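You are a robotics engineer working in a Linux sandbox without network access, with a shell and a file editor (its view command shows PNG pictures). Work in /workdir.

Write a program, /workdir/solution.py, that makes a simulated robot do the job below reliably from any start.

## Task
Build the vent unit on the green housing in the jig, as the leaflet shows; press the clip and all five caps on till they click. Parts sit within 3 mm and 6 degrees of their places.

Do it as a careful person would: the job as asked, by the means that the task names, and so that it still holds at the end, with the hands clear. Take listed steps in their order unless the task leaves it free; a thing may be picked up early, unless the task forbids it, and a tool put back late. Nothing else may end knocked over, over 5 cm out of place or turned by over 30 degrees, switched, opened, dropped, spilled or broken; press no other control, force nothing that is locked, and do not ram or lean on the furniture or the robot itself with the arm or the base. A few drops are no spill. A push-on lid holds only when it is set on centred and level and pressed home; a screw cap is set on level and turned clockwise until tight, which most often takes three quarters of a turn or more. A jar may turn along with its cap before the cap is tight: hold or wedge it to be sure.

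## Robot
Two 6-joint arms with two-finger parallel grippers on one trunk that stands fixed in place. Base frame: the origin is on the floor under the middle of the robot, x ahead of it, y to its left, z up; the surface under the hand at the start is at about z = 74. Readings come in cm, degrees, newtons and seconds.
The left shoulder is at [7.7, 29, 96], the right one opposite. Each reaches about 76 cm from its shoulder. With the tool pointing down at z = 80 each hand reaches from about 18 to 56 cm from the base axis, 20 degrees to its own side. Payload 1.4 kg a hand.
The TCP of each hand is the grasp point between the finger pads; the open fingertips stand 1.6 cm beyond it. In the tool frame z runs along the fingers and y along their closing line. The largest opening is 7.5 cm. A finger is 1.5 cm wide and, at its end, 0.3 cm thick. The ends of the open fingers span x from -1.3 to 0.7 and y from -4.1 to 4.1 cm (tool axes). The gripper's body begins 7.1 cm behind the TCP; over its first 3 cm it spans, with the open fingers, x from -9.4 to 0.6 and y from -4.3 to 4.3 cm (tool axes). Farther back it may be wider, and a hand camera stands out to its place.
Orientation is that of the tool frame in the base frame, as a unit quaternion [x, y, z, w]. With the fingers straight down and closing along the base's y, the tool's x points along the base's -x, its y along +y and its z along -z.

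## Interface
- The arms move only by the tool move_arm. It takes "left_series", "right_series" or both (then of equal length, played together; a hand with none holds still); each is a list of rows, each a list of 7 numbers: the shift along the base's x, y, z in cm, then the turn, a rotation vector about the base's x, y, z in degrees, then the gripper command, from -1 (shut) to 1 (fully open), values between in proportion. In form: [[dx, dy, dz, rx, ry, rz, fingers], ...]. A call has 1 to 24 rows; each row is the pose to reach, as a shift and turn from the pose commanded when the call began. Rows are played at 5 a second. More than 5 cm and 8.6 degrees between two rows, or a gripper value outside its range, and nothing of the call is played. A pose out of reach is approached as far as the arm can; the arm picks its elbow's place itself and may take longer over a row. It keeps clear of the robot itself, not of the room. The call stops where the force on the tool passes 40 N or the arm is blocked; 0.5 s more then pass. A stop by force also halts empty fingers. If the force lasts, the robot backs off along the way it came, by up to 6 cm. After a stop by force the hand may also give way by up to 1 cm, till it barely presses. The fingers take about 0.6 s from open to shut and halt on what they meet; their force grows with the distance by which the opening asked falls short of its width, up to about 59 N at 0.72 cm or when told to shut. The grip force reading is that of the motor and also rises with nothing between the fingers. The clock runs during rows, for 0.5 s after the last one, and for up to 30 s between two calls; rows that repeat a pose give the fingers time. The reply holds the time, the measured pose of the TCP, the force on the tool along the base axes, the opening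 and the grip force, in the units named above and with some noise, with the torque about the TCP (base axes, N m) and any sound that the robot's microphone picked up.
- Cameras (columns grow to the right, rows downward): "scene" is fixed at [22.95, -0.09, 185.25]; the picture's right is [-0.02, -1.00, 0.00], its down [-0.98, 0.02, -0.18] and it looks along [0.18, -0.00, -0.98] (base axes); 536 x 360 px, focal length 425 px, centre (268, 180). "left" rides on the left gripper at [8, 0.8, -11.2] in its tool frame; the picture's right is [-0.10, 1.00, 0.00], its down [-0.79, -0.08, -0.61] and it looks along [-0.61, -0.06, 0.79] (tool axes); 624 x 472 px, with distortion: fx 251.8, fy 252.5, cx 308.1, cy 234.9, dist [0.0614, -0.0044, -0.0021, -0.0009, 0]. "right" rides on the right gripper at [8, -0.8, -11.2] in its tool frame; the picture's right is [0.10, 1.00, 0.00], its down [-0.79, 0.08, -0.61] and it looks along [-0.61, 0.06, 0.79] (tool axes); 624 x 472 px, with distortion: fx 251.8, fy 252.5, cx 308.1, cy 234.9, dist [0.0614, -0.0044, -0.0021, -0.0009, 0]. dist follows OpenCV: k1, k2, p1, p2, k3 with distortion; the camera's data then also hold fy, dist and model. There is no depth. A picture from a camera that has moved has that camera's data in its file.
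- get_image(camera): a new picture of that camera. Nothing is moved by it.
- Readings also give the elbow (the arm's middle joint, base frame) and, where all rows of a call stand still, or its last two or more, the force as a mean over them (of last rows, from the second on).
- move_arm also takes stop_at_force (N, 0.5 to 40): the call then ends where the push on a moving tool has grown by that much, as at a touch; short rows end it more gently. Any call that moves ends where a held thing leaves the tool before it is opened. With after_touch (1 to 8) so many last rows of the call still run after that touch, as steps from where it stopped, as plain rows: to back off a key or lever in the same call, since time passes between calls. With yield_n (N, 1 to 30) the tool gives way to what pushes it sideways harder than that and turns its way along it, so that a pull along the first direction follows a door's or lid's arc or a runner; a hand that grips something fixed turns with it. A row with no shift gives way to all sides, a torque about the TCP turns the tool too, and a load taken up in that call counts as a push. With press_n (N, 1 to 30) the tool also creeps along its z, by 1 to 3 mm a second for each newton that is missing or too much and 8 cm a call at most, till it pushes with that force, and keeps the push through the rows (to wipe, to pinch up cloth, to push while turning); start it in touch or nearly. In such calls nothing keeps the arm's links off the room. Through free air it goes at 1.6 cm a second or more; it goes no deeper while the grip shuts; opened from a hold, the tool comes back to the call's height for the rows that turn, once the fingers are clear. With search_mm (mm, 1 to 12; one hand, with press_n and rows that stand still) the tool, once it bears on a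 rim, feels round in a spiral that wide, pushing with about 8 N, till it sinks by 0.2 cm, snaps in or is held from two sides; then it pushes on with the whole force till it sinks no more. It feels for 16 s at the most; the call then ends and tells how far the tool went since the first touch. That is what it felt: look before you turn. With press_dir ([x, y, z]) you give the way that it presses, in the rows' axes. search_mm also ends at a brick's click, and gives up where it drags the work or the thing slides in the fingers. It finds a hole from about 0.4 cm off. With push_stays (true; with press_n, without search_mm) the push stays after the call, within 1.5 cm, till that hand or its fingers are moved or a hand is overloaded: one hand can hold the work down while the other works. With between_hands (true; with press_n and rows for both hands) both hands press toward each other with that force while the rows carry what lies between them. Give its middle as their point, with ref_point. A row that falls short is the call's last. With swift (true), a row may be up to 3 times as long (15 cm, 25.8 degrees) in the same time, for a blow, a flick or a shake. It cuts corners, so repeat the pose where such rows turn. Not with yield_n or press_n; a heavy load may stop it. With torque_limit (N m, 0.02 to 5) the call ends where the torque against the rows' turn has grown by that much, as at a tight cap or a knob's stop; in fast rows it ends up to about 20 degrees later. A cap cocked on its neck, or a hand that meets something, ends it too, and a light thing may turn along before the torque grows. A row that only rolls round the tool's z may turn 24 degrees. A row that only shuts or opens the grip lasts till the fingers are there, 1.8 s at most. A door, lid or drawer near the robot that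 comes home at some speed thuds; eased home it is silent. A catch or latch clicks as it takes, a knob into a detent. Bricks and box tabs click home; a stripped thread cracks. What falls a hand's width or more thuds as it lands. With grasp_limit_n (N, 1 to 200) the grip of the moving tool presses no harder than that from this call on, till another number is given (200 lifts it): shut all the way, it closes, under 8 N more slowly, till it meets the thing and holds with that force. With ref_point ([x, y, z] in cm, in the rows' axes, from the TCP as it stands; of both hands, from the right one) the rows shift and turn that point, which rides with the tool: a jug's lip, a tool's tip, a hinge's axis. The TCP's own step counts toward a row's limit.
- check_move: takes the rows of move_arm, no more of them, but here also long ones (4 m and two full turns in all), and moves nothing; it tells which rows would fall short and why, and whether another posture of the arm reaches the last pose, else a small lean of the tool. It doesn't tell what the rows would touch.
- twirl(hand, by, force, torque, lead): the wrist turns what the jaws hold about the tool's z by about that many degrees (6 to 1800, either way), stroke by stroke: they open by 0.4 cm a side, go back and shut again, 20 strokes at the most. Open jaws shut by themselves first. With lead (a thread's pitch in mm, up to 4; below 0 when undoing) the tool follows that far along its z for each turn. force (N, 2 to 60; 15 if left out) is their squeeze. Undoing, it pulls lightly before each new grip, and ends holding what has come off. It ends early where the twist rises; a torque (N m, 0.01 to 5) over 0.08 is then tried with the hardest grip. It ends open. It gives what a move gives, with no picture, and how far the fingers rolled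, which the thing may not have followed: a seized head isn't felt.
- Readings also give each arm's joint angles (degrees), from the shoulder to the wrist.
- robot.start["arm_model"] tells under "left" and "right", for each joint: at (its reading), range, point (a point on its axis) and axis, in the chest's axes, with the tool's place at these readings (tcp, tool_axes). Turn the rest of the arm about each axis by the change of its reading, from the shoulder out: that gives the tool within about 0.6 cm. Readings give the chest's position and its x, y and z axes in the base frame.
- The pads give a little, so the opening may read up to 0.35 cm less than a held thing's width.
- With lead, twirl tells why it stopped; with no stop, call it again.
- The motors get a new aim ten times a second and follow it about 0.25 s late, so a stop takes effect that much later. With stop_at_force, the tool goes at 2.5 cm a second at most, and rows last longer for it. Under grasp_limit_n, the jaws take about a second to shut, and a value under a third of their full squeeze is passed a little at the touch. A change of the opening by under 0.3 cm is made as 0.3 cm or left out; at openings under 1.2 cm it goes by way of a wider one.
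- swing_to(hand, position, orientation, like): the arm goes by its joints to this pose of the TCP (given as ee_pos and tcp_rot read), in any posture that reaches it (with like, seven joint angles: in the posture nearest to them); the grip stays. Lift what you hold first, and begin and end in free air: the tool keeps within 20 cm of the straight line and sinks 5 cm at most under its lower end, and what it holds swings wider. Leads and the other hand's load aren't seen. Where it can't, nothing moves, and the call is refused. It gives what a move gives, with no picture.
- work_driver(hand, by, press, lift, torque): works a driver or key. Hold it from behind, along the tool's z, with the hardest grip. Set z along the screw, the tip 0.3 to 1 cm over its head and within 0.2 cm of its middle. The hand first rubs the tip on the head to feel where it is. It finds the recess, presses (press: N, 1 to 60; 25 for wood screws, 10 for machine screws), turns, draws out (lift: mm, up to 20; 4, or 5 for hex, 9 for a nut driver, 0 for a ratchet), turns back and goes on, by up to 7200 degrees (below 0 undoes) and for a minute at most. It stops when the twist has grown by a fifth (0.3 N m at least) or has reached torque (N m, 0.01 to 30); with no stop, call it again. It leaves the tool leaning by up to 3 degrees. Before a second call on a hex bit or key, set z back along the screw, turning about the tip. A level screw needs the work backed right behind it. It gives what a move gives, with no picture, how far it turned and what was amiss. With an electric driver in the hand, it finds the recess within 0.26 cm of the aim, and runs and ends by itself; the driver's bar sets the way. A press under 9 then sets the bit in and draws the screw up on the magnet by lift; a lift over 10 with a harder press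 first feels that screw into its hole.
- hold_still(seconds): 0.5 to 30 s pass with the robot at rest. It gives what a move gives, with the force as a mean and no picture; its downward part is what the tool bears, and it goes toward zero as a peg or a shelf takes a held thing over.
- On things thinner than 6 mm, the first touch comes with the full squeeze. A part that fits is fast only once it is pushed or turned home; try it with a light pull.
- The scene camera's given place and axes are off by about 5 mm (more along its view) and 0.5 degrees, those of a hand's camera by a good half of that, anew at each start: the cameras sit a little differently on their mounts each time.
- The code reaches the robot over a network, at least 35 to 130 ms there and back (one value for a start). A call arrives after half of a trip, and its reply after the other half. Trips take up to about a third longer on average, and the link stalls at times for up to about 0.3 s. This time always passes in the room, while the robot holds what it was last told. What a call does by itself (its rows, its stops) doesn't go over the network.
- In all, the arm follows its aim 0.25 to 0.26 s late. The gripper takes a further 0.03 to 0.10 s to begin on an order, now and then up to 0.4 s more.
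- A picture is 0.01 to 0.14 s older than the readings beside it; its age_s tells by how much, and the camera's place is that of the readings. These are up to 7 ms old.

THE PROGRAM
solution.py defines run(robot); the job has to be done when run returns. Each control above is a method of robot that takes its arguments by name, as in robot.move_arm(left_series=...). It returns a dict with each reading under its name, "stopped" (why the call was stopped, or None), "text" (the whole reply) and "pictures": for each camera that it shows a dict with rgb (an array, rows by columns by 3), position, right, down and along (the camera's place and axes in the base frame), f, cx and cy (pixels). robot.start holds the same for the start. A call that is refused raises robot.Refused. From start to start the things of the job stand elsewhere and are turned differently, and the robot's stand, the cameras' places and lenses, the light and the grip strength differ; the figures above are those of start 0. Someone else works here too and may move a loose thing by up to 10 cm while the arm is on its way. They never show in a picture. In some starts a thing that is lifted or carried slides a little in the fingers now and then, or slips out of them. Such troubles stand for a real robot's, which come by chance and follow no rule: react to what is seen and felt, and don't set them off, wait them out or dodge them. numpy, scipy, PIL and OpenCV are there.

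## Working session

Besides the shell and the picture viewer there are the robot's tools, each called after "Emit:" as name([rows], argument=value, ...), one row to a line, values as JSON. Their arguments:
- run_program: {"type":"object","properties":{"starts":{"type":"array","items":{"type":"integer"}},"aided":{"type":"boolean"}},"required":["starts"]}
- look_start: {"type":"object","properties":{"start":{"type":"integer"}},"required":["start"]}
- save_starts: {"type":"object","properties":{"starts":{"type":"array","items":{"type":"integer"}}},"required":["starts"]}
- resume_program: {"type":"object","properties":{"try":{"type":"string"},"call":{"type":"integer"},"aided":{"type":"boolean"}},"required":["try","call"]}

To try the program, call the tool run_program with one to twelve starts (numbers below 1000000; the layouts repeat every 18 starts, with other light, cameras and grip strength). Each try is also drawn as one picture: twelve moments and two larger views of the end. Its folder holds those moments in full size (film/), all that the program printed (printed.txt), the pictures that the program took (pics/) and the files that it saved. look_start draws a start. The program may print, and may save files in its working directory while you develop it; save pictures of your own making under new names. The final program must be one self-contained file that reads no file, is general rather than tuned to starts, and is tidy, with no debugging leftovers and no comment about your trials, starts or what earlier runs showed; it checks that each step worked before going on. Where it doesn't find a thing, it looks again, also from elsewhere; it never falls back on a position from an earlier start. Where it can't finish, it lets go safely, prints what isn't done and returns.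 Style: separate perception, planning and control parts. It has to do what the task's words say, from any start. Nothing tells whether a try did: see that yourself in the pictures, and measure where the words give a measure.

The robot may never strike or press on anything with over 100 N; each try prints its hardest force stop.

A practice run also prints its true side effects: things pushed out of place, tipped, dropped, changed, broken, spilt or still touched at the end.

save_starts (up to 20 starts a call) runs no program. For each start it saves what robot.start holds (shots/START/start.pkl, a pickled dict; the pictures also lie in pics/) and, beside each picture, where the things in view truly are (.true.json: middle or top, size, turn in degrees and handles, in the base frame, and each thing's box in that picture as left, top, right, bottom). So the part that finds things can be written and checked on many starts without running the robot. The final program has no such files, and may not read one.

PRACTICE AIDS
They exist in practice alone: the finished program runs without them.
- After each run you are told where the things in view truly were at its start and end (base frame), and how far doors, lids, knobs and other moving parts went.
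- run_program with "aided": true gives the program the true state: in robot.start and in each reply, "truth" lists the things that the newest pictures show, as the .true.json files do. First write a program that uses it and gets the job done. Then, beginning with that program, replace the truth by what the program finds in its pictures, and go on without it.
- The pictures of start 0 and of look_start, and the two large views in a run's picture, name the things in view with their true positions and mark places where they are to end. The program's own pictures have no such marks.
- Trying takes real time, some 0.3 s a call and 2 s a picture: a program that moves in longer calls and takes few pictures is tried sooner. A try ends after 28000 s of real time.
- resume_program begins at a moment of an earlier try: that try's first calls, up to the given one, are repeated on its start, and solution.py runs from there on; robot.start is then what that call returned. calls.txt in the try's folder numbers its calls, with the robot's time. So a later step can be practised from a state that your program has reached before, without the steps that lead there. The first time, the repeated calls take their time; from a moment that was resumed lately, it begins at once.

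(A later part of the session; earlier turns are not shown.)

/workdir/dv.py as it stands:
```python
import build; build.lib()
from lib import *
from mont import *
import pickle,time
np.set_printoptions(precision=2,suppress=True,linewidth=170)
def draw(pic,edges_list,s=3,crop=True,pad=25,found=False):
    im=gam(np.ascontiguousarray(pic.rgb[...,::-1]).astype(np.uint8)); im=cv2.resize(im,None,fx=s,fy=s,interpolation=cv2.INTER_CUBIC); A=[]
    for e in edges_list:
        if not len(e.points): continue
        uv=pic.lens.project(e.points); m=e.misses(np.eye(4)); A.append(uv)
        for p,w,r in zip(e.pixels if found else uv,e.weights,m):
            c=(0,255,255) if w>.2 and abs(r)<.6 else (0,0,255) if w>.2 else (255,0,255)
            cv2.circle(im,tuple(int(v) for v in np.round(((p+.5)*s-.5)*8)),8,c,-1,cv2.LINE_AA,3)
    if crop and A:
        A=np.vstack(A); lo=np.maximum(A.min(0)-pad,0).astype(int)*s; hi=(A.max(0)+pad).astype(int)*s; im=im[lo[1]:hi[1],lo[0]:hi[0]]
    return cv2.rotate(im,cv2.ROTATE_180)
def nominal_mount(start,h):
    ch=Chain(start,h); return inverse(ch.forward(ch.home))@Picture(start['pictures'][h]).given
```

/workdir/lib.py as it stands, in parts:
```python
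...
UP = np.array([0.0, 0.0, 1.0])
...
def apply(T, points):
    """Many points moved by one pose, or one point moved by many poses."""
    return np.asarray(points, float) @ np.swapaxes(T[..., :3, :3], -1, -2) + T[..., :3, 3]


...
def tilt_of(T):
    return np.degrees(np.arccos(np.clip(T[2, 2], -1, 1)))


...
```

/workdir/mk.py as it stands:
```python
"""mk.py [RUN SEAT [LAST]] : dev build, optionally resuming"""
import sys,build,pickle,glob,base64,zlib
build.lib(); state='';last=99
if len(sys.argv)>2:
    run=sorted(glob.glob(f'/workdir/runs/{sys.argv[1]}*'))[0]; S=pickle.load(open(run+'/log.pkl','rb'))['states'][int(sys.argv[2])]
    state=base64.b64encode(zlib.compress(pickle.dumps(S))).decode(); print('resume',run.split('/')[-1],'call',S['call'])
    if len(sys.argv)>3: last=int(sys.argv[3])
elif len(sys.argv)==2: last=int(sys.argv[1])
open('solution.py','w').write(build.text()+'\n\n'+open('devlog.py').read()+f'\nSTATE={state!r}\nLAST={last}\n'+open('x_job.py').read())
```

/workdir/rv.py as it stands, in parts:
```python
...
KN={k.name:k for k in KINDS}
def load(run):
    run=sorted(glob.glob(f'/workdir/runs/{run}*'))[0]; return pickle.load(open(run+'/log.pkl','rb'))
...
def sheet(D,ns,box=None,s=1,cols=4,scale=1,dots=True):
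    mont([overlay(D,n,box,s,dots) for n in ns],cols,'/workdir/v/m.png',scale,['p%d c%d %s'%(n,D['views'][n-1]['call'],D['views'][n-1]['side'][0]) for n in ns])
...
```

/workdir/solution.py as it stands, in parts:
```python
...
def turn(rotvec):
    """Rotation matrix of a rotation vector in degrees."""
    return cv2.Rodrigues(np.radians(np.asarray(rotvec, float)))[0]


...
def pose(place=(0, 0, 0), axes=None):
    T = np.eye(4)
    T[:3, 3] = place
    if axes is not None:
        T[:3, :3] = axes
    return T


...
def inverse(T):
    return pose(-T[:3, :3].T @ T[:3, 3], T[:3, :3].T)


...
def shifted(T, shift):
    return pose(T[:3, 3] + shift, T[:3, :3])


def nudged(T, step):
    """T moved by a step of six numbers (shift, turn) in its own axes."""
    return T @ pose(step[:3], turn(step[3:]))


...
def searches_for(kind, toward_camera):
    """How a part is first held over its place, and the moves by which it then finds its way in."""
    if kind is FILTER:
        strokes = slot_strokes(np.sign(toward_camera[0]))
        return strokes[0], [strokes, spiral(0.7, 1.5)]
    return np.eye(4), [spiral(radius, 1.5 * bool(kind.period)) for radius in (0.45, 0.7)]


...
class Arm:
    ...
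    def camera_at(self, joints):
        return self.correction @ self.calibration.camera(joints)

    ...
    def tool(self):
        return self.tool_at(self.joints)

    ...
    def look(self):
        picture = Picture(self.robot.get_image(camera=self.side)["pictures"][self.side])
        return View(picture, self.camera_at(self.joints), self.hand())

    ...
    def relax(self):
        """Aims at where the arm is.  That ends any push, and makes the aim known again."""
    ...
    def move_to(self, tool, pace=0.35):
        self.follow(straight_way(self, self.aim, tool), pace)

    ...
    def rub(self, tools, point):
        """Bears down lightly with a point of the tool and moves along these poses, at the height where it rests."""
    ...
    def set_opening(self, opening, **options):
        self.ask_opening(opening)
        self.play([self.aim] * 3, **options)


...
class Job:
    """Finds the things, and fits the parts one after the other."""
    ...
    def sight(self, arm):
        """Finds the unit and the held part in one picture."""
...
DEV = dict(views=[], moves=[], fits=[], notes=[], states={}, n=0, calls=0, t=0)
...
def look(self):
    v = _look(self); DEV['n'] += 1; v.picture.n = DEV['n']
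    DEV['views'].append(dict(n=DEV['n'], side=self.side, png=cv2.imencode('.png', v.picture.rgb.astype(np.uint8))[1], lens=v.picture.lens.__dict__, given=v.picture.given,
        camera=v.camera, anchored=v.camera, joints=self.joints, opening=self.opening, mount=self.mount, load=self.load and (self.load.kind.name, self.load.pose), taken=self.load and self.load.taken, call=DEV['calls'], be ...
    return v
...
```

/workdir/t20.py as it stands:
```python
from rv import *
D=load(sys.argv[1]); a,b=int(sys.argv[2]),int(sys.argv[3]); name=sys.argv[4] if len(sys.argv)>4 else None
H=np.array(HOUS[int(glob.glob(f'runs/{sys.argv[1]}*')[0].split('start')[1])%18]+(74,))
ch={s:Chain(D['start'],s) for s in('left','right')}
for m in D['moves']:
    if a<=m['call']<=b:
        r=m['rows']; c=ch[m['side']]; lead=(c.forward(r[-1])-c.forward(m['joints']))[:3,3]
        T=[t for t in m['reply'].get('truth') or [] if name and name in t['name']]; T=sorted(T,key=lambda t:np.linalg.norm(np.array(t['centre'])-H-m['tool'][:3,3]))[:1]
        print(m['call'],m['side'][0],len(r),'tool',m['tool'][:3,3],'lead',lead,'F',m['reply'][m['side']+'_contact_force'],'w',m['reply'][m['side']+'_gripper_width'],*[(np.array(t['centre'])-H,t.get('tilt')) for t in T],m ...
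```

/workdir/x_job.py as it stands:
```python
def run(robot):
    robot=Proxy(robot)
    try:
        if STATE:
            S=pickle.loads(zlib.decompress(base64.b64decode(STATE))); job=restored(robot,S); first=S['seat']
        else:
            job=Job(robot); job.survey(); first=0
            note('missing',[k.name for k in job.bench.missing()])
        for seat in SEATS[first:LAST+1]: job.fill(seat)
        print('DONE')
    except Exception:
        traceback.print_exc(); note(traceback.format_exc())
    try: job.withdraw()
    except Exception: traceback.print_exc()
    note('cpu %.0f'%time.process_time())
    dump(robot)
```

```bash
cd /workdir; cat > t43.py <<'EOF'
from rv import *
R=[r for k in (0,1) for r in pickle.load(open(f'/tmp/slides{k}.pkl','rb'))]
def err(r,t):
    P=r['tool']@t['pose']; k=KN[r['kind']]; e=apply(P,k.height/2*UP)-r['c']; return np.linalg.norm(e[:2]),abs(tilt_of(P)-r['tilt'])
def now(T):
    f=None
    for o in T:
        if f is None or o['score']>f['score']+.1: f=o
        if f['score']>.8: break
    return f
def narrow(th):
    def g(T):
        f=None
        for i,o in enumerate(T):
            if i==3 and f['score']>th: break
            if f is None or o['score']>f['score']+.1: f=o
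            if f['score']>.8: break
        return f
    return g
def priced(a,b,mix=0.):
    def g(T):
        def val(o):
            s=o['slip']; return (1-mix)*o['score']+mix*o['support']-a*abs(s[4])-b*np.hypot(s[0],s[2])
        f=None
        for o in T:
            if f is None or val(o)>val(f)+.05: f=o
            if f['score']>.8: break
        return f
    return g
rules={'now':now,'first':lambda T:T[0],'n.6':narrow(.6),'n.7':narrow(.7),'n0':narrow(0),'p.01':priced(.01,.1),'p.02':priced(.02,.1),'p.02m':priced(.02,.1,.5),'p.01m':priced(.01,.1,.5),'p.03m':priced(.03,.2,.3)}
if __name__=='__main__':
  for kn in KN:
    for sl in (0,1):
        S=[r for r in R if r['kind']==kn and r['slide'].any()==sl]; o=[]
        for n,f in rules.items():
            E=np.array([err(r,f(r['tries'])) for r in S]); o.append('%s %d/%d'%(n,(E[:,0]>.35).sum(),(E[:,1]>3).sum()))
        print('%-14s'%kn,sl,len(S),'med',np.median(E,0),' '.join(o))
EOF
python3 t43.py
```

```text
brass bush     0 46 med [0.08 0.86] now 0/0 first 0/0 n.6 0/0 n.7 0/0 n0 0/0 p.01 0/0 p.02 0/0 p.02m 0/0 p.01m 0/0 p.03m 0/0
brass bush     1 46 med [0.09 2.34] now 1/14 first 4/20 n.6 1/18 n.7 1/17 n0 1/18 p.01 1/14 p.02 1/16 p.02m 1/14 p.01m 1/11 p.03m 1/18
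fan wheel      0 46 med [0.11 0.42] now 0/0 first 0/0 n.6 0/0 n.7 0/0 n0 0/0 p.01 0/0 p.02 0/0 p.02m 0/0 p.01m 0/0 p.03m 0/0
fan wheel      1 46 med [0.12 0.61] now 0/2 first 8/21 n.6 0/7 n.7 0/4 n0 0/7 p.01 0/3 p.02 0/6 p.02m 0/5 p.01m 0/4 p.03m 0/7
spindle clip   0 42 med [0.09 0.57] now 0/0 first 0/0 n.6 0/0 n.7 0/0 n0 0/0 p.01 0/0 p.02 0/0 p.02m 0/0 p.01m 0/0 p.03m 0/0
spindle clip   1 42 med [0.11 3.77] now 0/22 first 1/24 n.6 0/24 n.7 0/24 n0 0/24 p.01 0/23 p.02 0/24 p.02m 0/24 p.01m 0/23 p.03m 0/24
filter         0 164 med [0.07 0.27] now 0/2 first 0/1 n.6 0/1 n.7 0/2 n0 0/1 p.01 0/2 p.02 0/2 p.02m 0/1 p.01m 0/2 p.03m 0/1
filter         1 164 med [0.15 1.3 ] now 16/20 first 13/54 n.6 18/41 n.7 18/32 n0 18/45 p.01 16/22 p.02 19/31 p.02m 19/31 p.01m 16/27 p.03m 21/40
rubber damper  0 38 med [0.07 0.5 ] now 0/0 first 0/0 n.6 0/0 n.7 0/0 n0 0/0 p.01 0/0 p.02 0/0 p.02m 0/0 p.01m 0/0 p.03m 0/0
rubber damper  1 38 med [0.12 2.76] now 0/14 first 1/16 n.6 0/14 n.7 0/14 n0 1/16 p.01 0/11 p.02 0/13 p.02m 0/12 p.01m 0/10 p.03m 1/15
cover          0 38 med [0.09 0.42] now 0/0 first 0/0 n.6 0/0 n.7 0/0 n0 0/0 p.01 0/0 p.02 0/0 p.02m 0/0 p.01m 0/0 p.03m 0/0
cover          1 38 med [0.09 0.41] now 0/0 first 2/3 n.6 0/0 n.7 0/0 n0 0/0 p.01 0/0 p.02 0/0 p.02m 0/0 p.01m 0/0 p.03m 0/0
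corner cap     0 37 med [0.07 0.4 ] now 0/1 first 0/0 n.6 0/0 n.7 0/1 n0 0/0 p.01 0/1 p.02 0/1 p.02m 0/1 p.01m 0/1 p.03m 0/1
corner cap     1 37 med [0.09 3.34] now 1/19 first 1/18 n.6 1/18 n.7 1/19 n0 1/18 p.01 1/17 p.02 1/19 p.02m 1/19 p.01m 1/18 p.03m 1/19
dust cap       0 19 med [0.08 0.57] now 0/0 first 0/0 n.6 0/0 n.7 0/0 n0 0/0 p.01 0/0 p.02 0/0 p.02m 0/0 p.01m 0/0 p.03m 0/0
dust cap       1 19 med [0.09 0.83] now 0/0 first 1/0 n.6 0/0 n.7 0/0 n0 0/0 p.01 0/0 p.02 0/0 p.02m 0/0 p.01m 0/0 p.03m 0/0
```

```bash
cd /workdir; cat ed.py; cat > x_jam.py <<'EOF'
def tr(job,arm,tag):
    arm.look(); c=(arm.tool())[:3,3]+[51.8,5.3,74]
    T=sorted([t for t in DEV['truth'] if 'filter' in t['name']],key=lambda t:np.linalg.norm(t['centre']-c))[0]; H=[t for t in DEV['truth'] if 'clip' in t['name']]
    print(tag,'filter',T['centre'],T['tilt'],'clip',[(h['centre'],h['tilt']) for h in H],'open %.2f'%arm.opening,'tool',arm.tool()[:3,3])
PITCH=[7,-7]; MODE=['open','light']
_fl=find_load
def find_load(view,mount,load,bench):
    f=_fl(view,mount,load,bench)
    return f._replace(pose=nudged(load.hinge,np.array([0.05,0,-0.08,0,PITCH[len(bench.fitted)-5],0])))
def is_in(self,arm,place):
    return True
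_ins=Job.insert
def insert(self, arm, seat, place):
        load, bottom = arm.load, place[2, 3]
        first, searches = searches_for(load.kind, apply(inverse(place), arm.camera_at(arm.joints)[:3, 3]))
        mouth = seat.entry + load.kind.radius * abs(first[2, 0])
        def at(height, move=first):
            return shifted(place, (height - bottom) * UP) @ move @ inverse(load.pose)
        def lower(height, step, move=first, **how):
            return arm.lower(at(height, move), load.pose[:3, 3], step, **how)
        def miss():
            return (arm.tool() @ load.pose - place)[:3, 3]
        arm.move_to(at(seat.entry + 2.0))
        lower(mouth + 0.7, 0.45)
        self.sight(arm)
        lower(mouth + 0.25, 0.15, tolerance=0.06, patience=0.45)
        for count, moves in enumerate([[first]] + searches):
            if count:
                arm.rub([at(bottom, move) for move in moves], load.pose[:3, 3])
            if lower(seat.entry - 0.7, 0.3, moves[-1], steering=0, patience=0.45):
                lower(bottom - 0.6, 0.5, moves[-1], steering=0)
            tr(self,arm,'down %s'%miss())
            if count and miss()[2]<1.5: break
        if MODE[len(self.bench.fitted)-5]=='open':
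            arm.relax(); l=arm.load; arm.load=None; arm.set_opening(1.4); tr(self,arm,'opened')
            arm.set_opening(0,grasp_limit_n=4); tr(self,arm,'regripped'); arm.load=l
        else:
            arm.relax(); arm.set_opening(0,grasp_limit_n=4); tr(self,arm,'loosened')
        lower(bottom - 0.6, 0.3, moves[-1], steering=0); tr(self,arm,'pushed %s'%miss())
        return True
Job.insert=insert
EOF
python3 mk.py 029_start18 5 6; cat x_jam.py >> solution.py
```

```text
def sub(f,a,b):
    f='/workdir/'+f; s=open(f).read(); assert s.count(a)==1,(f,a,s.count(a)); open(f,'w').write(s.replace(a,b))
def cut(f,a,b,new):
    f='/workdir/'+f; s=open(f).read(); i=s.index(a); j=s.index(b,i) if b else len(s); open(f,'w').write(s[:i]+new+s[j:])
A,B,V,W,K,P,C,J=['src/'+n+'.py' for n in('a_geom','b_shapes','c_vision','c_wfind','d_kinematics','e_plan','f_control','g_job')]
resume 029_start18 call 320
```

Emit:
resume_program(try="029_start18", call=320, aided=true)

```text
start 18: the program ran to its end; ended at 579 s after 107 calls; force stops 0; side effects: none; picture: runs/030_start18/film.png
truly, at the start (base frame, cm): brass bush middle [35.5, 9.0, 75.2], turned 87.0 degrees; fan wheel middle [65.0, -15.2, 75.1], turned 89.0 degrees; pleated filter middle [60.8, 38.0, 76.9], turned 0.0 degrees; rubber damper middle [52.8, -20.4, 74.6], turned -59.0 degrees; pleated filter middle [60.8, 33.5, 76.9], turned 0.0 degrees; rubber damper middle [43.9, -9.7, 74.6], turned -68.0 degrees; pleated filter middle [60.8, 29.0, 76.9], turned 0.0 degrees; rubber damper middle [38.4, -28.3, 74.6], turned -94.0 degrees; pleated filter middle [60.8, 24.5, 76.9], turned 0.0 degrees; rubber damper middle [33.5, -29.6, 74.6], turned 98.0 degrees; slotted vent cover middle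 [42.5, 35.9, 75.0], turned -126.0 degrees; spindle clip middle [65.6, 4.6, 74.5], turned 120.0 degrees; corner cap middle [36.4, 3.7, 74.7], turned 148.0 degrees; corner cap middle [48.3, -46.4, 74.7], turned 6.0 degrees; corner cap middle [47.6, -21.4, 74.7], turned -20.0 degrees; corner cap middle [48.6, -12.1, 74.7], turned 91.0 degrees
truly, at the end (base frame, cm): fan wheel middle [51.8, 5.3, 76.6], turned 119.0 degrees; pleated filter middle [60.8, 38.0, 76.9], turned 0.0 degrees; rubber damper middle [52.8, -20.4, 74.6], turned -59.0 degrees; pleated filter middle [51.8, 11.5, 78.2], turned 0.0 degrees; rubber damper middle [43.9, -9.7, 74.6], turned -68.0 degrees; pleated filter middle [58.2, 5.2, 76.9], turned -90.0 degrees; rubber damper middle [38.4, -28.3, 74.6], turned -94.0 degrees; pleated filter middle [51.8, -1.1, 76.9], turned -1.0 degrees; rubber damper middle [33.5, -29.6, 74.6], turned 98.0 degrees; slotted vent cover middle [42.5, 35.9, 75.0], turned -126.0 degrees; spindle clip middle [51.9, 5.3, 78.2], turned 138.0 degrees; corner cap middle [36.4, 3.7, 74.7], turned 148.0 degrees; corner cap middle [48.3, -46.4, 74.7], turned 6.0 degrees; corner cap middle [47.6, -21.4, 74.7], turned -20.0 degrees; corner cap middle [48.6, -12.1, 74.7], turned 91.0 degrees; dust cap middle [36.9, -14.2, 74.7], turned -130.0 degrees
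down [0.48 0.01 1.32] filter [52.2, 11.6, 78.5] 12 clip [([51.9, 5.3, 78.2], 0)] open 0.41 tool [-2.08  6.29  5.83]
down [-0.1   0.12  1.07] filter [51.7, 11.6, 78.3] 7 clip [([51.9, 5.3, 78.2], 0)] open 0.41 tool [-2.38  6.4   5.78]
opened filter [51.7, 11.6, 78.3] 7 clip [([51.9, 5.3, 78.2], 0)] open 1.40 tool [-2.4   6.37  5.8 ]
regripped filter [51.7, 11.6, 78.3] 7 clip [([51.9, 5.3, 78.2], 0)] open 0.48 tool [-2.39  6.37  5.8 ]
pushed [-0.08  0.1   1.  ] filter [51.8, 11.5, 78.2] 7 clip [([51.9, 5.3, 78.2], 0)] open 0.49 tool [-2.37  6.38  5.7 ]
Traceback (most recent call last):
  File "solution.py", line 2043, in run
    for seat in SEATS[first:LAST+1]: job.fill(seat)
                                     ~~~~~~~~^^^^^^
  File "solution.py", line 2016, in fill
    note('=== seat', k); return _fill(self, seat)
                                ~~~~~^^^^^^^^^^^^
  File "solution.py", line 1927, in fill
    if self.advance(seat):
       ~~~~~~~~~~~~^^^^^^
  File "solution.py", line 1913, in advance
    self.confirm(arm, self.bench.fitted[-1])
    ~~~~~~~~~~~~^^^^^^^^^^^^^^^^^^^^^^^^^^^^
  File "solution.py", line 1891, in confirm
    raise Trouble(why) if self.search(part.kind, part.pose[:3, 3]) else Stuck(why)
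<run_path>.Stuck: the filter doesn't sit on its place
```

```bash
cd /workdir; python3 - <<'EOF'
s=open('x_jam.py').read()
a=s.index("        if MODE[len"); b=s.index("        return True\nJob.insert")
s=s[:a]+'''        arm.set_opening(0,grasp_limit_n=GRIP[len(self.bench.fitted)-5]); last=0
        for pitch in (4,-4,8,-8):
            arm.rub([at(bottom,pose([0,0,0],turn([0,p,0]))) for p in np.linspace(last,pitch,6)], load.pose[:3,3]); last=pitch; move=pose([0,0,0],turn([0,pitch,0]))
            tr(self,arm,'rocked %d %s'%(pitch,miss()))
            lower(bottom - 0.6, 0.3, move, steering=0); tr(self,arm,'   pushed %s'%miss())
            if miss()[2]<.3: break
        return True
Job.insert=insert
'''
s=s.replace("PITCH=[7,-7]; MODE=['open','light']","PITCH=[7,-7]; GRIP=[20,20]")
open('x_jam.py','w').write(s)
EOF
python3 mk.py 029_start18 5 6; cat x_jam.py >> solution.py
```

```text
resume 029_start18 call 320
```

Emit:
resume_program(try="029_start18", call=320, aided=true)

```text
start 18: the program ran to its end; ended at 576 s after 145 calls; force stops 0; side effects: none; picture: runs/031_start18/film.png
truly, at the start (base frame, cm): brass bush middle [35.5, 9.0, 75.2], turned 87.0 degrees; fan wheel middle [65.0, -15.2, 75.1], turned 89.0 degrees; pleated filter middle [60.8, 38.0, 76.9], turned 0.0 degrees; rubber damper middle [52.8, -20.4, 74.6], turned -59.0 degrees; pleated filter middle [60.8, 33.5, 76.9], turned 0.0 degrees; rubber damper middle [43.9, -9.7, 74.6], turned -68.0 degrees; pleated filter middle [60.8, 29.0, 76.9], turned 0.0 degrees; rubber damper middle [38.4, -28.3, 74.6], turned -94.0 degrees; pleated filter middle [60.8, 24.5, 76.9], turned 0.0 degrees; rubber damper middle [33.5, -29.6, 74.6], turned 98.0 degrees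; slotted vent cover middle [42.5, 35.9, 75.0], turned -126.0 degrees; spindle clip middle [65.6, 4.6, 74.5], turned 120.0 degrees; corner cap middle [36.4, 3.7, 74.7], turned 148.0 degrees; corner cap middle [48.3, -46.4, 74.7], turned 6.0 degrees; corner cap middle [47.6, -21.4, 74.7], turned -20.0 degrees; corner cap middle [48.6, -12.1, 74.7], turned 91.0 degrees
truly, at the end (base frame, cm): fan wheel middle [51.8, 5.3, 76.6], turned 119.0 degrees; pleated filter middle [45.5, 5.6, 78.2], turned -90.0 degrees; rubber damper middle [52.8, -20.4, 74.6], turned -59.0 degrees; pleated filter middle [51.8, 11.6, 76.9], turned 0.0 degrees; rubber damper middle [43.9, -9.7, 74.6], turned -68.0 degrees; pleated filter middle [58.1, 5.2, 76.9], turned -90.0 degrees; rubber damper middle [38.4, -28.3, 74.6], turned -94.0 degrees; pleated filter middle [51.7, -1.1, 76.9], turned -1.0 degrees; rubber damper middle [33.5, -29.6, 74.6], turned 98.0 degrees; slotted vent cover middle [42.5, 35.9, 75.0], turned -126.0 degrees; spindle clip middle [51.8, 5.3, 78.2], turned 138.0 degrees; corner cap middle [36.4, 3.7, 74.7], turned 148.0 degrees; corner cap middle [48.3, -46.4, 74.7], turned 6.0 degrees; corner cap middle [47.6, -21.4, 74.7], turned -20.0 degrees; corner cap middle [48.6, -12.1, 74.7], turned 91.0 degrees; dust cap middle [36.9, -14.2, 74.7], turned -130.0 degrees
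down [ 0.54 -0.01  1.34] filter [52.2, 11.6, 78.6] 11 clip [([51.9, 5.3, 78.2], 0)] open 0.41 tool [-2.03  6.28  5.69]
down [-0.03  0.02  1.05] filter [51.8, 11.5, 78.3] 7 clip [([51.9, 5.3, 78.2], 0)] open 0.41 tool [-2.34  6.31  5.6 ]
rocked 4 [-0.2   0.1   0.59] filter [51.7, 11.6, 77.8] 3 clip [([51.8, 5.3, 78.2], 0)] open 0.43 tool [-2.25  6.38  5.3 ]
   pushed [-0.1   0.07 -0.09] filter [51.8, 11.5, 77.1] 3 clip [([51.8, 5.2, 78.2], 0)] open 0.43 tool [-2.17  6.36  4.61]
down [ 0.38 -0.53  2.77] filter [45.9, 4.8, 79.5] 2 clip [([51.8, 5.2, 78.2], 0)] open 0.41 tool [-5.96  1.62  7.38]
down [-0.05  0.27  2.05] filter [45.5, 5.5, 78.8] 7 clip [([51.8, 5.3, 78.2], 0)] open 0.41 tool [-6.33  2.12  6.83]
down [0.02 0.15 2.04] filter [45.5, 5.3, 78.8] 7 clip [([51.8, 5.3, 78.2], 0)] open 0.41 tool [-6.28  1.99  6.81]
rocked 4 [-0.04  0.12  1.77] filter [45.5, 5.2, 78.5] 11 clip [([51.8, 5.3, 78.2], 0)] open 0.43 tool [-6.33  1.73  6.66]
   pushed [0.02 0.12 1.74] filter [45.5, 5.2, 78.5] 11 clip [([51.8, 5.3, 78.2], 0)] open 0.45 tool [-6.28  1.73  6.62]
rocked -4 [0.08 0.06 2.27] filter [45.5, 5.3, 79.0] 5 clip [([51.8, 5.3, 78.2], 0)] open 0.43 tool [-6.24  2.14  6.91]
   pushed [0.09 0.05 2.24] filter [45.5, 5.3, 79.0] 5 clip [([51.8, 5.3, 78.2], 0)] open 0.43 tool [-6.23  2.14  6.88]
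rocked 8 [-0.05  0.33  1.54] filter [45.5, 5.4, 78.3] 17 clip [([51.8, 5.3, 78.2], 0)] open 0.43 tool [-6.33  1.65  6.54]
   pushed [-0.09  0.28  1.4 ] filter [45.5, 5.4, 78.1] 17 clip [([51.8, 5.3, 78.2], 0)] open 0.45 tool [-6.37  1.6   6.4 ]
rocked -8 [0.02 0.03 2.27] filter [45.4, 5.5, 78.9] 7 clip [([51.8, 5.3, 78.2], 0)] open 0.45 tool [-6.29  2.38  6.74]
   pushed [ 0.03 -0.12  2.19] filter [45.5, 5.5, 78.8] 8 clip [([51.8, 5.3, 78.2], 0)] open 0.45 tool [-6.29  2.25  6.65]
DONE
```

```bash
cd /workdir; tail -12 runs/031_start18/notes.txt | cut -c1-200; python3 - <<'EOF'
from rv import *
D=load('031_start18'); n=len(D['views']); print(n)
sheet(D,list(range(n-3,n+1)),(120,120,500,400),2,2,1)
EOF
```

```text
[c379 p10 t485]   fitted 0.98 [ 0.   -0.   -0.02  0.27 -0.09 -0.02]
[c379 p10 t485] === seat 6
[c379 p10 t485] filter cost 5.7 [ 8.39 33.59] -> [-6.3   0.    1.18] tilt 0
[c381 p11 t489]   measure 0.74/0.94 [ 0.38 -0.08  0.26]
[c383 p12 t491]   measure 0.94/0.88 [ 0.05 -0.11 -0.11]
[c392 p12 t499]   take left lean 27 err [-0.06  0.01 -0.23] [ 0.07 -0.06 -0.23] open 0.41
[c394 p13 t504]   load 0.98/0.96 57 [ 0.05  0.   -0.08  0.   -7.    0.  ] moved [ 0.   -0.33  0.11] anchor True [ 0.21  0.14 -0.02]
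[c399 p14 t508]   load 0.98/0.96 57 [ 0.05  0.   -0.08  0.   -7.    0.  ] moved [0. 0. 0.] anchor True [ 0.01 -0.02  0.04]
[c459 p26 t564]   load 0.89/0.93 42 [ 0.05  0.   -0.08  0.   -7.    0.  ] moved [0. 0. 0.] anchor True [-0.05 -0.16  0.07]
[c459 p26 t564]   seated: in-hand error [-0.02 -0.28  2.26] camera at [ 0.81 14.66 11.32]
[c464 p27 t571]   fitted 0.76 [-0.    0.02 -0.07 -1.47 -0.92  0.06]
[c465 p27 t576] cpu 5
27
```

View /workdir/v/m.png

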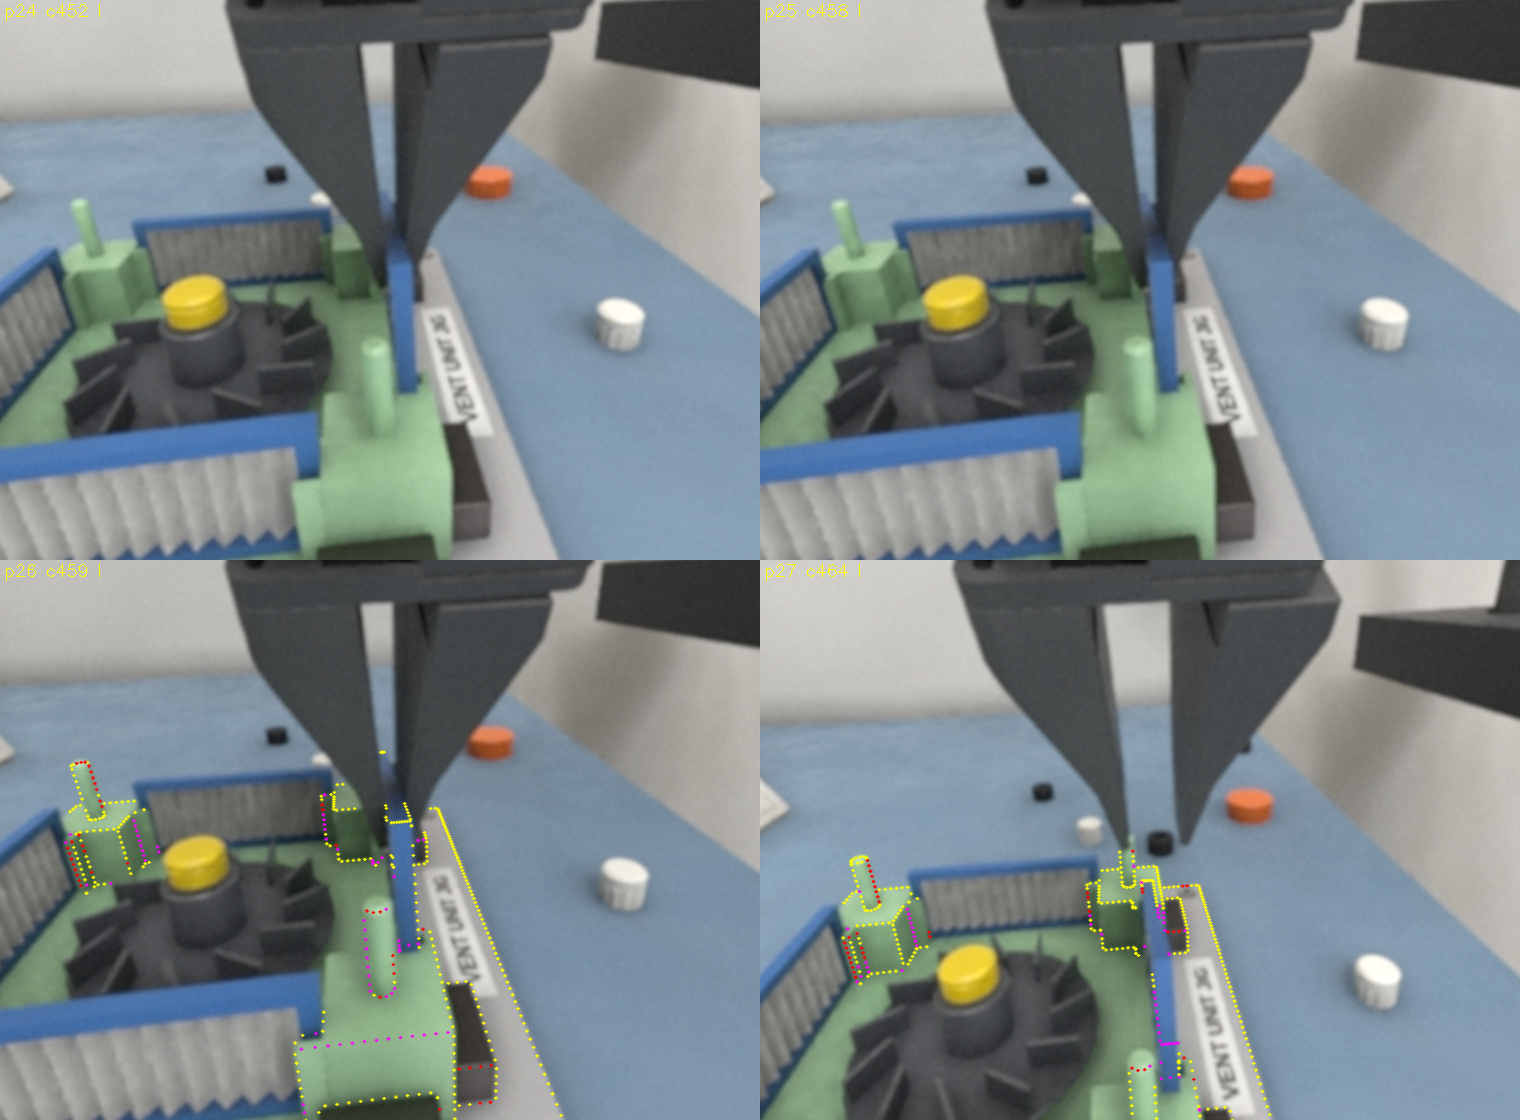

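```bash
cd /workdir; python3 - <<'EOF'
from rv import *
D=load('029_start18'); last=None
for m in D['moves']:
    T=[(t['centre'],t['tilt']) for t in m['reply'].get('truth') or [] if 'filter' in t['name'] and t['centre'][1]>35]
    if T and T!=last and m['call']>490: print(m['call'],T,m['tool'][:3,3]); 
    last=T or last
EOF
tail -42 runs/029_start18/notes.txt | cut -c1-170 | head -24; grep -n "take\|filter cost" runs/029_start18/notes.txt | tail -12 | cut -c1-170; python3 t20.py 029_start18 1055 1081 filter | cut -c1-200; grep -B12 -A25 "left the tool" runs/029_start25/notes.txt | cut -c1-170
```

```text
986 [([60.9, 38.0, 77.0], 0)] [ 7.32 33.07  4.99]
1070 [([60.7, 37.7, 79.5], 1)] [ 7.19 33.01  7.63]
1071 [([60.9, 37.8, 79.5], 0)] [ 7.38 33.03  7.55]
1072 [([60.8, 37.7, 79.2], 1)] [ 7.28 32.99  7.28]
1073 [([60.8, 37.8, 78.8], 0)] [ 7.21 33.03  6.84]
1074 [([60.8, 37.8, 78.3], 1)] [ 7.19 33.06  6.38]
1075 [([61.0, 37.8, 78.2], 0)] [ 7.36 33.07  6.21]
1077 [([61.0, 37.8, 78.2], 1)] [ 7.34 33.08  6.19]
1079 [([61.0, 38.1, 78.1], 7)] [ 7.43 33.06  6.22]
1080 [([61.0, 41.9, 75.0], 115)] [ 7.4  32.97 10.3 ]
    for seat in SEATS[first:LAST+1]: job.fill(seat)
                                     ~~~~~~~~^^^^^^
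  File "solution.py", line 2016, in fill
    note('=== seat', k); return _fill(self, seat)
                                ~~~~~^^^^^^^^^^^^
  File "solution.py", line 1927, in fill
    if self.advance(seat):
       ~~~~~~~~~~~~^^^^^^
  File "solution.py", line 1910, in advance
    self.put(arm, seat, transfer.place)
    ~~~~~~~~^^^^^^^^^^^^^^^^^^^^^^^^^^^
  File "solution.py", line 1873, in put
    if not any(self.insert(arm, seat, shifted(place, ahead @ [*shift, 0])) for shift in SHIFTS):
           ~~~^^^^^^^^^^^^^^^^^^^^^^^^^^^^^^^^^^^^^^^^^^^^^^^^^^^^^^^^^^^^^^^^^^^^^^^^^^^^^^^^^
  File "solution.py", line 1873, in <genexpr>
    if not any(self.insert(arm, seat, shifted(place, ahead @ [*shift, 0])) for shift in SHIFTS):
               ~~~~~~~~~~~^^^^^^^^^^^^^^^^^^^^^^^^^^^^^^^^^^^^^^^^^^^^^^^^
  File "solution.py", line 1853, in insert
    arm.rub([at(bottom, move) for move in moves], load.pose[:3, 3])
    ~~~~~~~^^^^^^^^^^^^^^^^^^^^^^^^^^^^^^^^^^^^^^^^^^^^^^^^^^^^^^^^
  File "solution.py", line 1554, in rub
    self.play_all(resting(tools) + self.bearing(point, 2.5))
    ~~~~~~~~~~~~~^^^^^^^^^^^^^^^^^^^^^^^^^^^^^^^^^^^^^^^^^^^
  File "solution.py", line 1496, in play_all
68:[c234 p43 t317] filter cost 5.9 [ 8.4  20.09] -> [-0.   -6.3   1.18] tilt 0
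71:[c245 p45 t330]   take left lean 27 err [ 0.    0.04 -0.18] [-0.08  0.02 -0.35] open 0.41
91:[c320 p51 t421] filter cost 4.9 [ 8.39 29.09] -> [0.   6.3  1.18] tilt 0
94:[c329 p53 t432]   take left lean 27 err [-0.06  0.05  0.04] [ 0.02 -0.01 -0.17] open 0.41
135:[c505 p60 t660] filter cost 4.9 [ 9.16 28.94] -> [0.   6.3  1.18] tilt 0
138:[c514 p62 t669]   take left lean 27 err [-0.07  0.   -0.15] [-0.1   0.01 -0.38] open 0.41
183:[c661 p69 t881] filter cost 4.9 [ 9.6  28.64] -> [0.   6.3  1.18] tilt 0
186:[c670 p71 t890]   take left lean 27 err [ 0.06  0.05 -0.06] [ 0.03  0.06 -0.22] open 0.41
231:[c820 p78 t1107] filter cost 4.9 [ 9.62 28.81] -> [0.   6.3  1.18] tilt 0
234:[c829 p80 t1116]   take left lean 27 err [ 0.07 -0.02  0.06] [ 0.07 -0.04  0.02] open 0.41
279:[c976 p87 t1330] filter cost 4.9 [ 8.39 33.59] -> [0.   6.3  1.18] tilt 0
282:[c986 p89 t1340]   take left lean 27 err [ 0.1  -0.04 -0.03] [ 0.14 -0.01 -0.06] open 0.41
1055 l 1 tool [-2.09  6.18  7.61] lead [ 0.05  0.09 -0.92] F [-1.3, -0.1, 5.9] w 0.41 (array([0.1, 6. , 5.9]), 5)  
1056 l 8 tool [-2.27  6.41  8.86] lead [-0.01 -0.12  0.27] F [1.3, -0.2, 0.5] w 0.41 (array([0.1, 6.3, 7.3]), 9)  
1057 l 2 tool [-2.19  6.29  8.88] lead [-0.09 -0.05 -0.18] F [0.3, 0.4, 0.4] w 0.41 (array([0.2, 6.2, 7.3]), 10)  
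1058 l 2 tool [-2.23  6.31  8.46] lead [-0.1  -0.07 -0.22] F [0.9, 0.4, 0.1] w 0.41 (array([0.1, 6.3, 6.9]), 10)  
1059 l 1 tool [-2.21  6.29  8.19] lead [-0.16 -0.07 -0.29] F [-0.1, 1.0, 0.6] w 0.41 (array([0.2, 6.3, 6.7]), 10)  
1061 l 1 tool [-2.46  6.33  7.91] lead [-0.07 -0.09 -0.16] F [0.6, 0.5, 0.7] w 0.41 (array([-0.1,  6.3,  6.4]), 10)  
1062 l 1 tool [-2.45  6.36  7.83] lead [-0.12 -0.12 -0.23] F [1.3, -0.6, 0.1] w 0.41 (array([-0.1,  6.3,  6.3]), 10)  
1063 l 1 tool [-2.47  6.25  7.77] lead [-0.15 -0.04 -0.31] F [0.2, 0.2, 1.3] w 0.41 (array([-0.1,  6.2,  6.2]), 10)  
1064 l 1 tool [-2.45  6.27  7.74] lead [-0.2  -0.02 -0.43] F [-2.4, 1.0, 5.5] w 0.41 (array([-0.1,  6.2,  6.2]), 10)  
1065 l 1 tool [-2.44  6.27  7.75] lead [-0.26  0.   -0.59] F [-1.4, 0.4, 6.0] w 0.41 (array([-0.1,  6.2,  6.2]), 10)  
1066 l 1 tool [-2.44  6.26  7.76] lead [-0.32  0.04 -0.74] F [-1.1, 0.5, 6.0] w 0.41 (array([-0.1,  6.2,  6.2]), 10)  
1067 l 1 tool [-2.43  6.25  7.76] lead [-0.33  0.05 -1.02] F [-1.5, 0.1, 6.8] w 0.41 (array([-0.1,  6.2,  6.2]), 10)  
1069 l 8 tool [-2.37  6.42 10.57] lead [-0.06 -0.16  0.18] F [-1.6, 0.3, 0.2] w 0.41 (array([-0.1,  6.2,  9. ]), 10)  
1070 l 17 tool [ 7.19 33.01  7.63] lead [-0.02  0.04  0.02] F [-0.1, -0.5, 0.8] w 0.41 (array([ 8.9, 32.4,  5.5]), 1)  
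1071 l 2 tool [ 7.38 33.03  7.55] lead [-0.21  0.04 -0.29] F [0.9, -0.5, -0.8] w 0.41 (array([ 9.1, 32.5,  5.5]), 0)  
1072 l 2 tool [ 7.28 32.99  7.28] lead [-0.21  0.09 -0.41] F [-0.2, -0.1, 0.0] w 0.41 (array([ 9. , 32.4,  5.2]), 1)  
1073 l 2 tool [ 7.21 33.03  6.84] lead [-0.19  0.1  -0.37] F [-0.5, 0.1, 0.2] w 0.41 (array([ 9. , 32.5,  4.8]), 0)  
1074 l 2 tool [ 7.19 33.06  6.38] lead [-0.18  0.08 -0.31] F [-0.7, -0.5, -0.3] w 0.41 (array([ 9. , 32.5,  4.3]), 1)  
1075 l 2 tool [ 7.36 33.07  6.21] lead [-0.36  0.07 -0.52] F [1.3, 0.7, 1.4] w 0.41 (array([ 9.2, 32.5,  4.2]), 0)  
1076 l 2 tool [ 7.35 33.06  6.2 ] lead [-0.47  0.07 -0.89] F [1.4, -0.1, 3.5] w 0.41 (array([ 9.2, 32.5,  4.2]), 0)  
1077 l 2 tool [ 7.34 33.08  6.19] lead [-0.57  0.05 -1.27] F [0.7, -0.4, 4.3] w 0.41 (array([ 9.2, 32.5,  4.2]), 1)  
1079 l 3 tool [ 7.43 33.06  6.22] lead [-0.09  0.02 -0.03] F [-0.1, 0.1, 1.0] w 1.4 (array([ 9.2, 32.8,  4.1]), 7)  
1080 l 8 tool [ 7.4  32.97 10.3 ] lead [ 0.03  0.09 -0.07] F [-0.1, -0.2, 0.3] w 1.4 (array([ 9.6, 28.2,  2.9]), 0)  
1081 l 15 tool [-21.    28.64  23.9 ] lead [ 0.01 -0.05  0.1 ] F [-0.7, -0.9, 0.0] w 1.4 (array([ 9.6, 28.2,  2.9]), 0)  
[c732 p117 t986]     push 7 False [ 0.01 -0.21 -0.12] [-2.5 -1.9  7.1]
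[c733 p117 t988]     reply move_arm heard: snap
[c733 p117 t988]     push 12 True [-0.06 -0.28 -0.29] [-2.  -2.3 10.4]
[c734 p117 t990]   press True [-0.1  -0.03  5.3  -0.3   0.14 -0.19] 1.48
[c735 p118 t990]   load 0.80/0.85 34 [ 0.    0.01  0.02  0.1  -0.05  0.01] moved [-0.    0.01  0.02] anchor True [ 0.04 -0.05  0.05]
[c735 p118 t990]   seated: in-hand error [-0.06 -0.07  0.31] camera at [-8.2  -8.3  10.05]
[c738 p118 t994] === seat 15
[c738 p118 t994] corner cap cost 1.6 [ -6.09 -27.17] -> [-18.  -9.   0.] tilt 0
[c740 p119 t999]   measure 0.79/0.83 [0.3  0.4  0.09]
[c748 p119 t1008]   table True 0.41
[c750 p120 t1010]   measure 0.74/0.82 [ 0.06 -0.02 -0.  ]
[c754 p120 t1015]   take right lean 7 err [0.12 0.09 0.05] [0.11 0.1  0.06] open 1.48
[c755 p120 t1019]     reply move_arm stopped in row 14 (right hand): the held thing left the tool; the commanded pose is now the measured one
[c757 p120 t1022]   TROUBLE the corner cap has slipped out of the fingers
[c760 p121 t1026] corner cap cost 2.2 [-17.4   -9.56] -> [-5.6   5.6   5.07] tilt 0
[c763 p122 t1036]   measure 0.89/0.91 [0.54 0.16 0.01]
[c771 p122 t1046]   table True 0.18
[c773 p123 t1047]   measure 0.90/0.93 [-0.07 -0.05 -0.01]
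[c774 p123 t1050]   take left lean 7 err [-0.06  0.12  0.03] [-0.04  0.14  0.03] open 1.48
[c776 p124 t1053]   load 0.79/0.86 29 [-0.   -0.01 -0.   -0.04 -0.   -0.03] moved [-0.01 -0.01 -0.  ] anchor True [-0.   -0.   -0.12]
[c782 p125 t1058]   load 0.90/0.93 29 [ 0.03 -0.   -0.04 -0.02 -0.13 -0.  ] moved [ 0.03 -0.   -0.04] anchor True [ 0.05  0.03 -0.01]
[c784 p125 t1060]   gate True [-0.03  0.04  6.31 -0.18 -0.25 -0.07]
[c788 p125 t1064]   down [ 0.03 -0.03  5.7  -0.31 -0.39 -0.1 ] 0.30
[c789 p126 t1064]   load 0.75/0.85 26 [ 0.01 -0.01 -0.02 -0.05  0.01 -0.02] moved [-0.02  0.    0.02] anchor True [-0.01  0.01  0.04]
[c789 p126 t1064]   touch error 0.23 -0.30
[c791 p126 t1071]   stir [ 0.01  0.04  5.29  0.06  0.08 -0.05]
[c794 p126 t1074]   down [ 0.07  0.04  5.19 -0.01 -0.1  -0.03] 0.30
[c795 p126 t1075]     push 7 False [-0.03  0.04 -0.03] [-0.9 -0.3  6.9]
[c796 p126 t1076]     reply move_arm heard: snap
[c796 p126 t1076]     push 12 True [-0.08  0.06 -0.18] [ 1.   0.2 13.3]
[c797 p126 t1078]   press True [ 0.04  0.05  5.19 -0.07  0.03 -0.19] 1.48
[c798 p127 t1078]   load 0.62/0.79 29 [ 0.02 -0.01 -0.03 -0.08 -0.12 -0.02] moved [ 0.02 -0.01 -0.01] anchor True [-0.04 -0.1  -0.09]
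[c798 p127 t1078]   seated: in-hand error [ 0.02 -0.06  0.02] camera at [-9.03  4.05 12.08]
[c801 p127 t1083] === seat 16
[c801 p127 t1083] dust cap cost 1.6 [-11.77 -49.7 ] -> [-18.  -9.   0.] tilt 0
[c804 p128 t1092]   measure 0.64/0.74 [0.41 0.27 0.14]
[c811 p128 t1100]   table True 0.68
[c813 p129 t1102]   measure 0.69/0.82 [ 0.01  0.04 -0.01]
```

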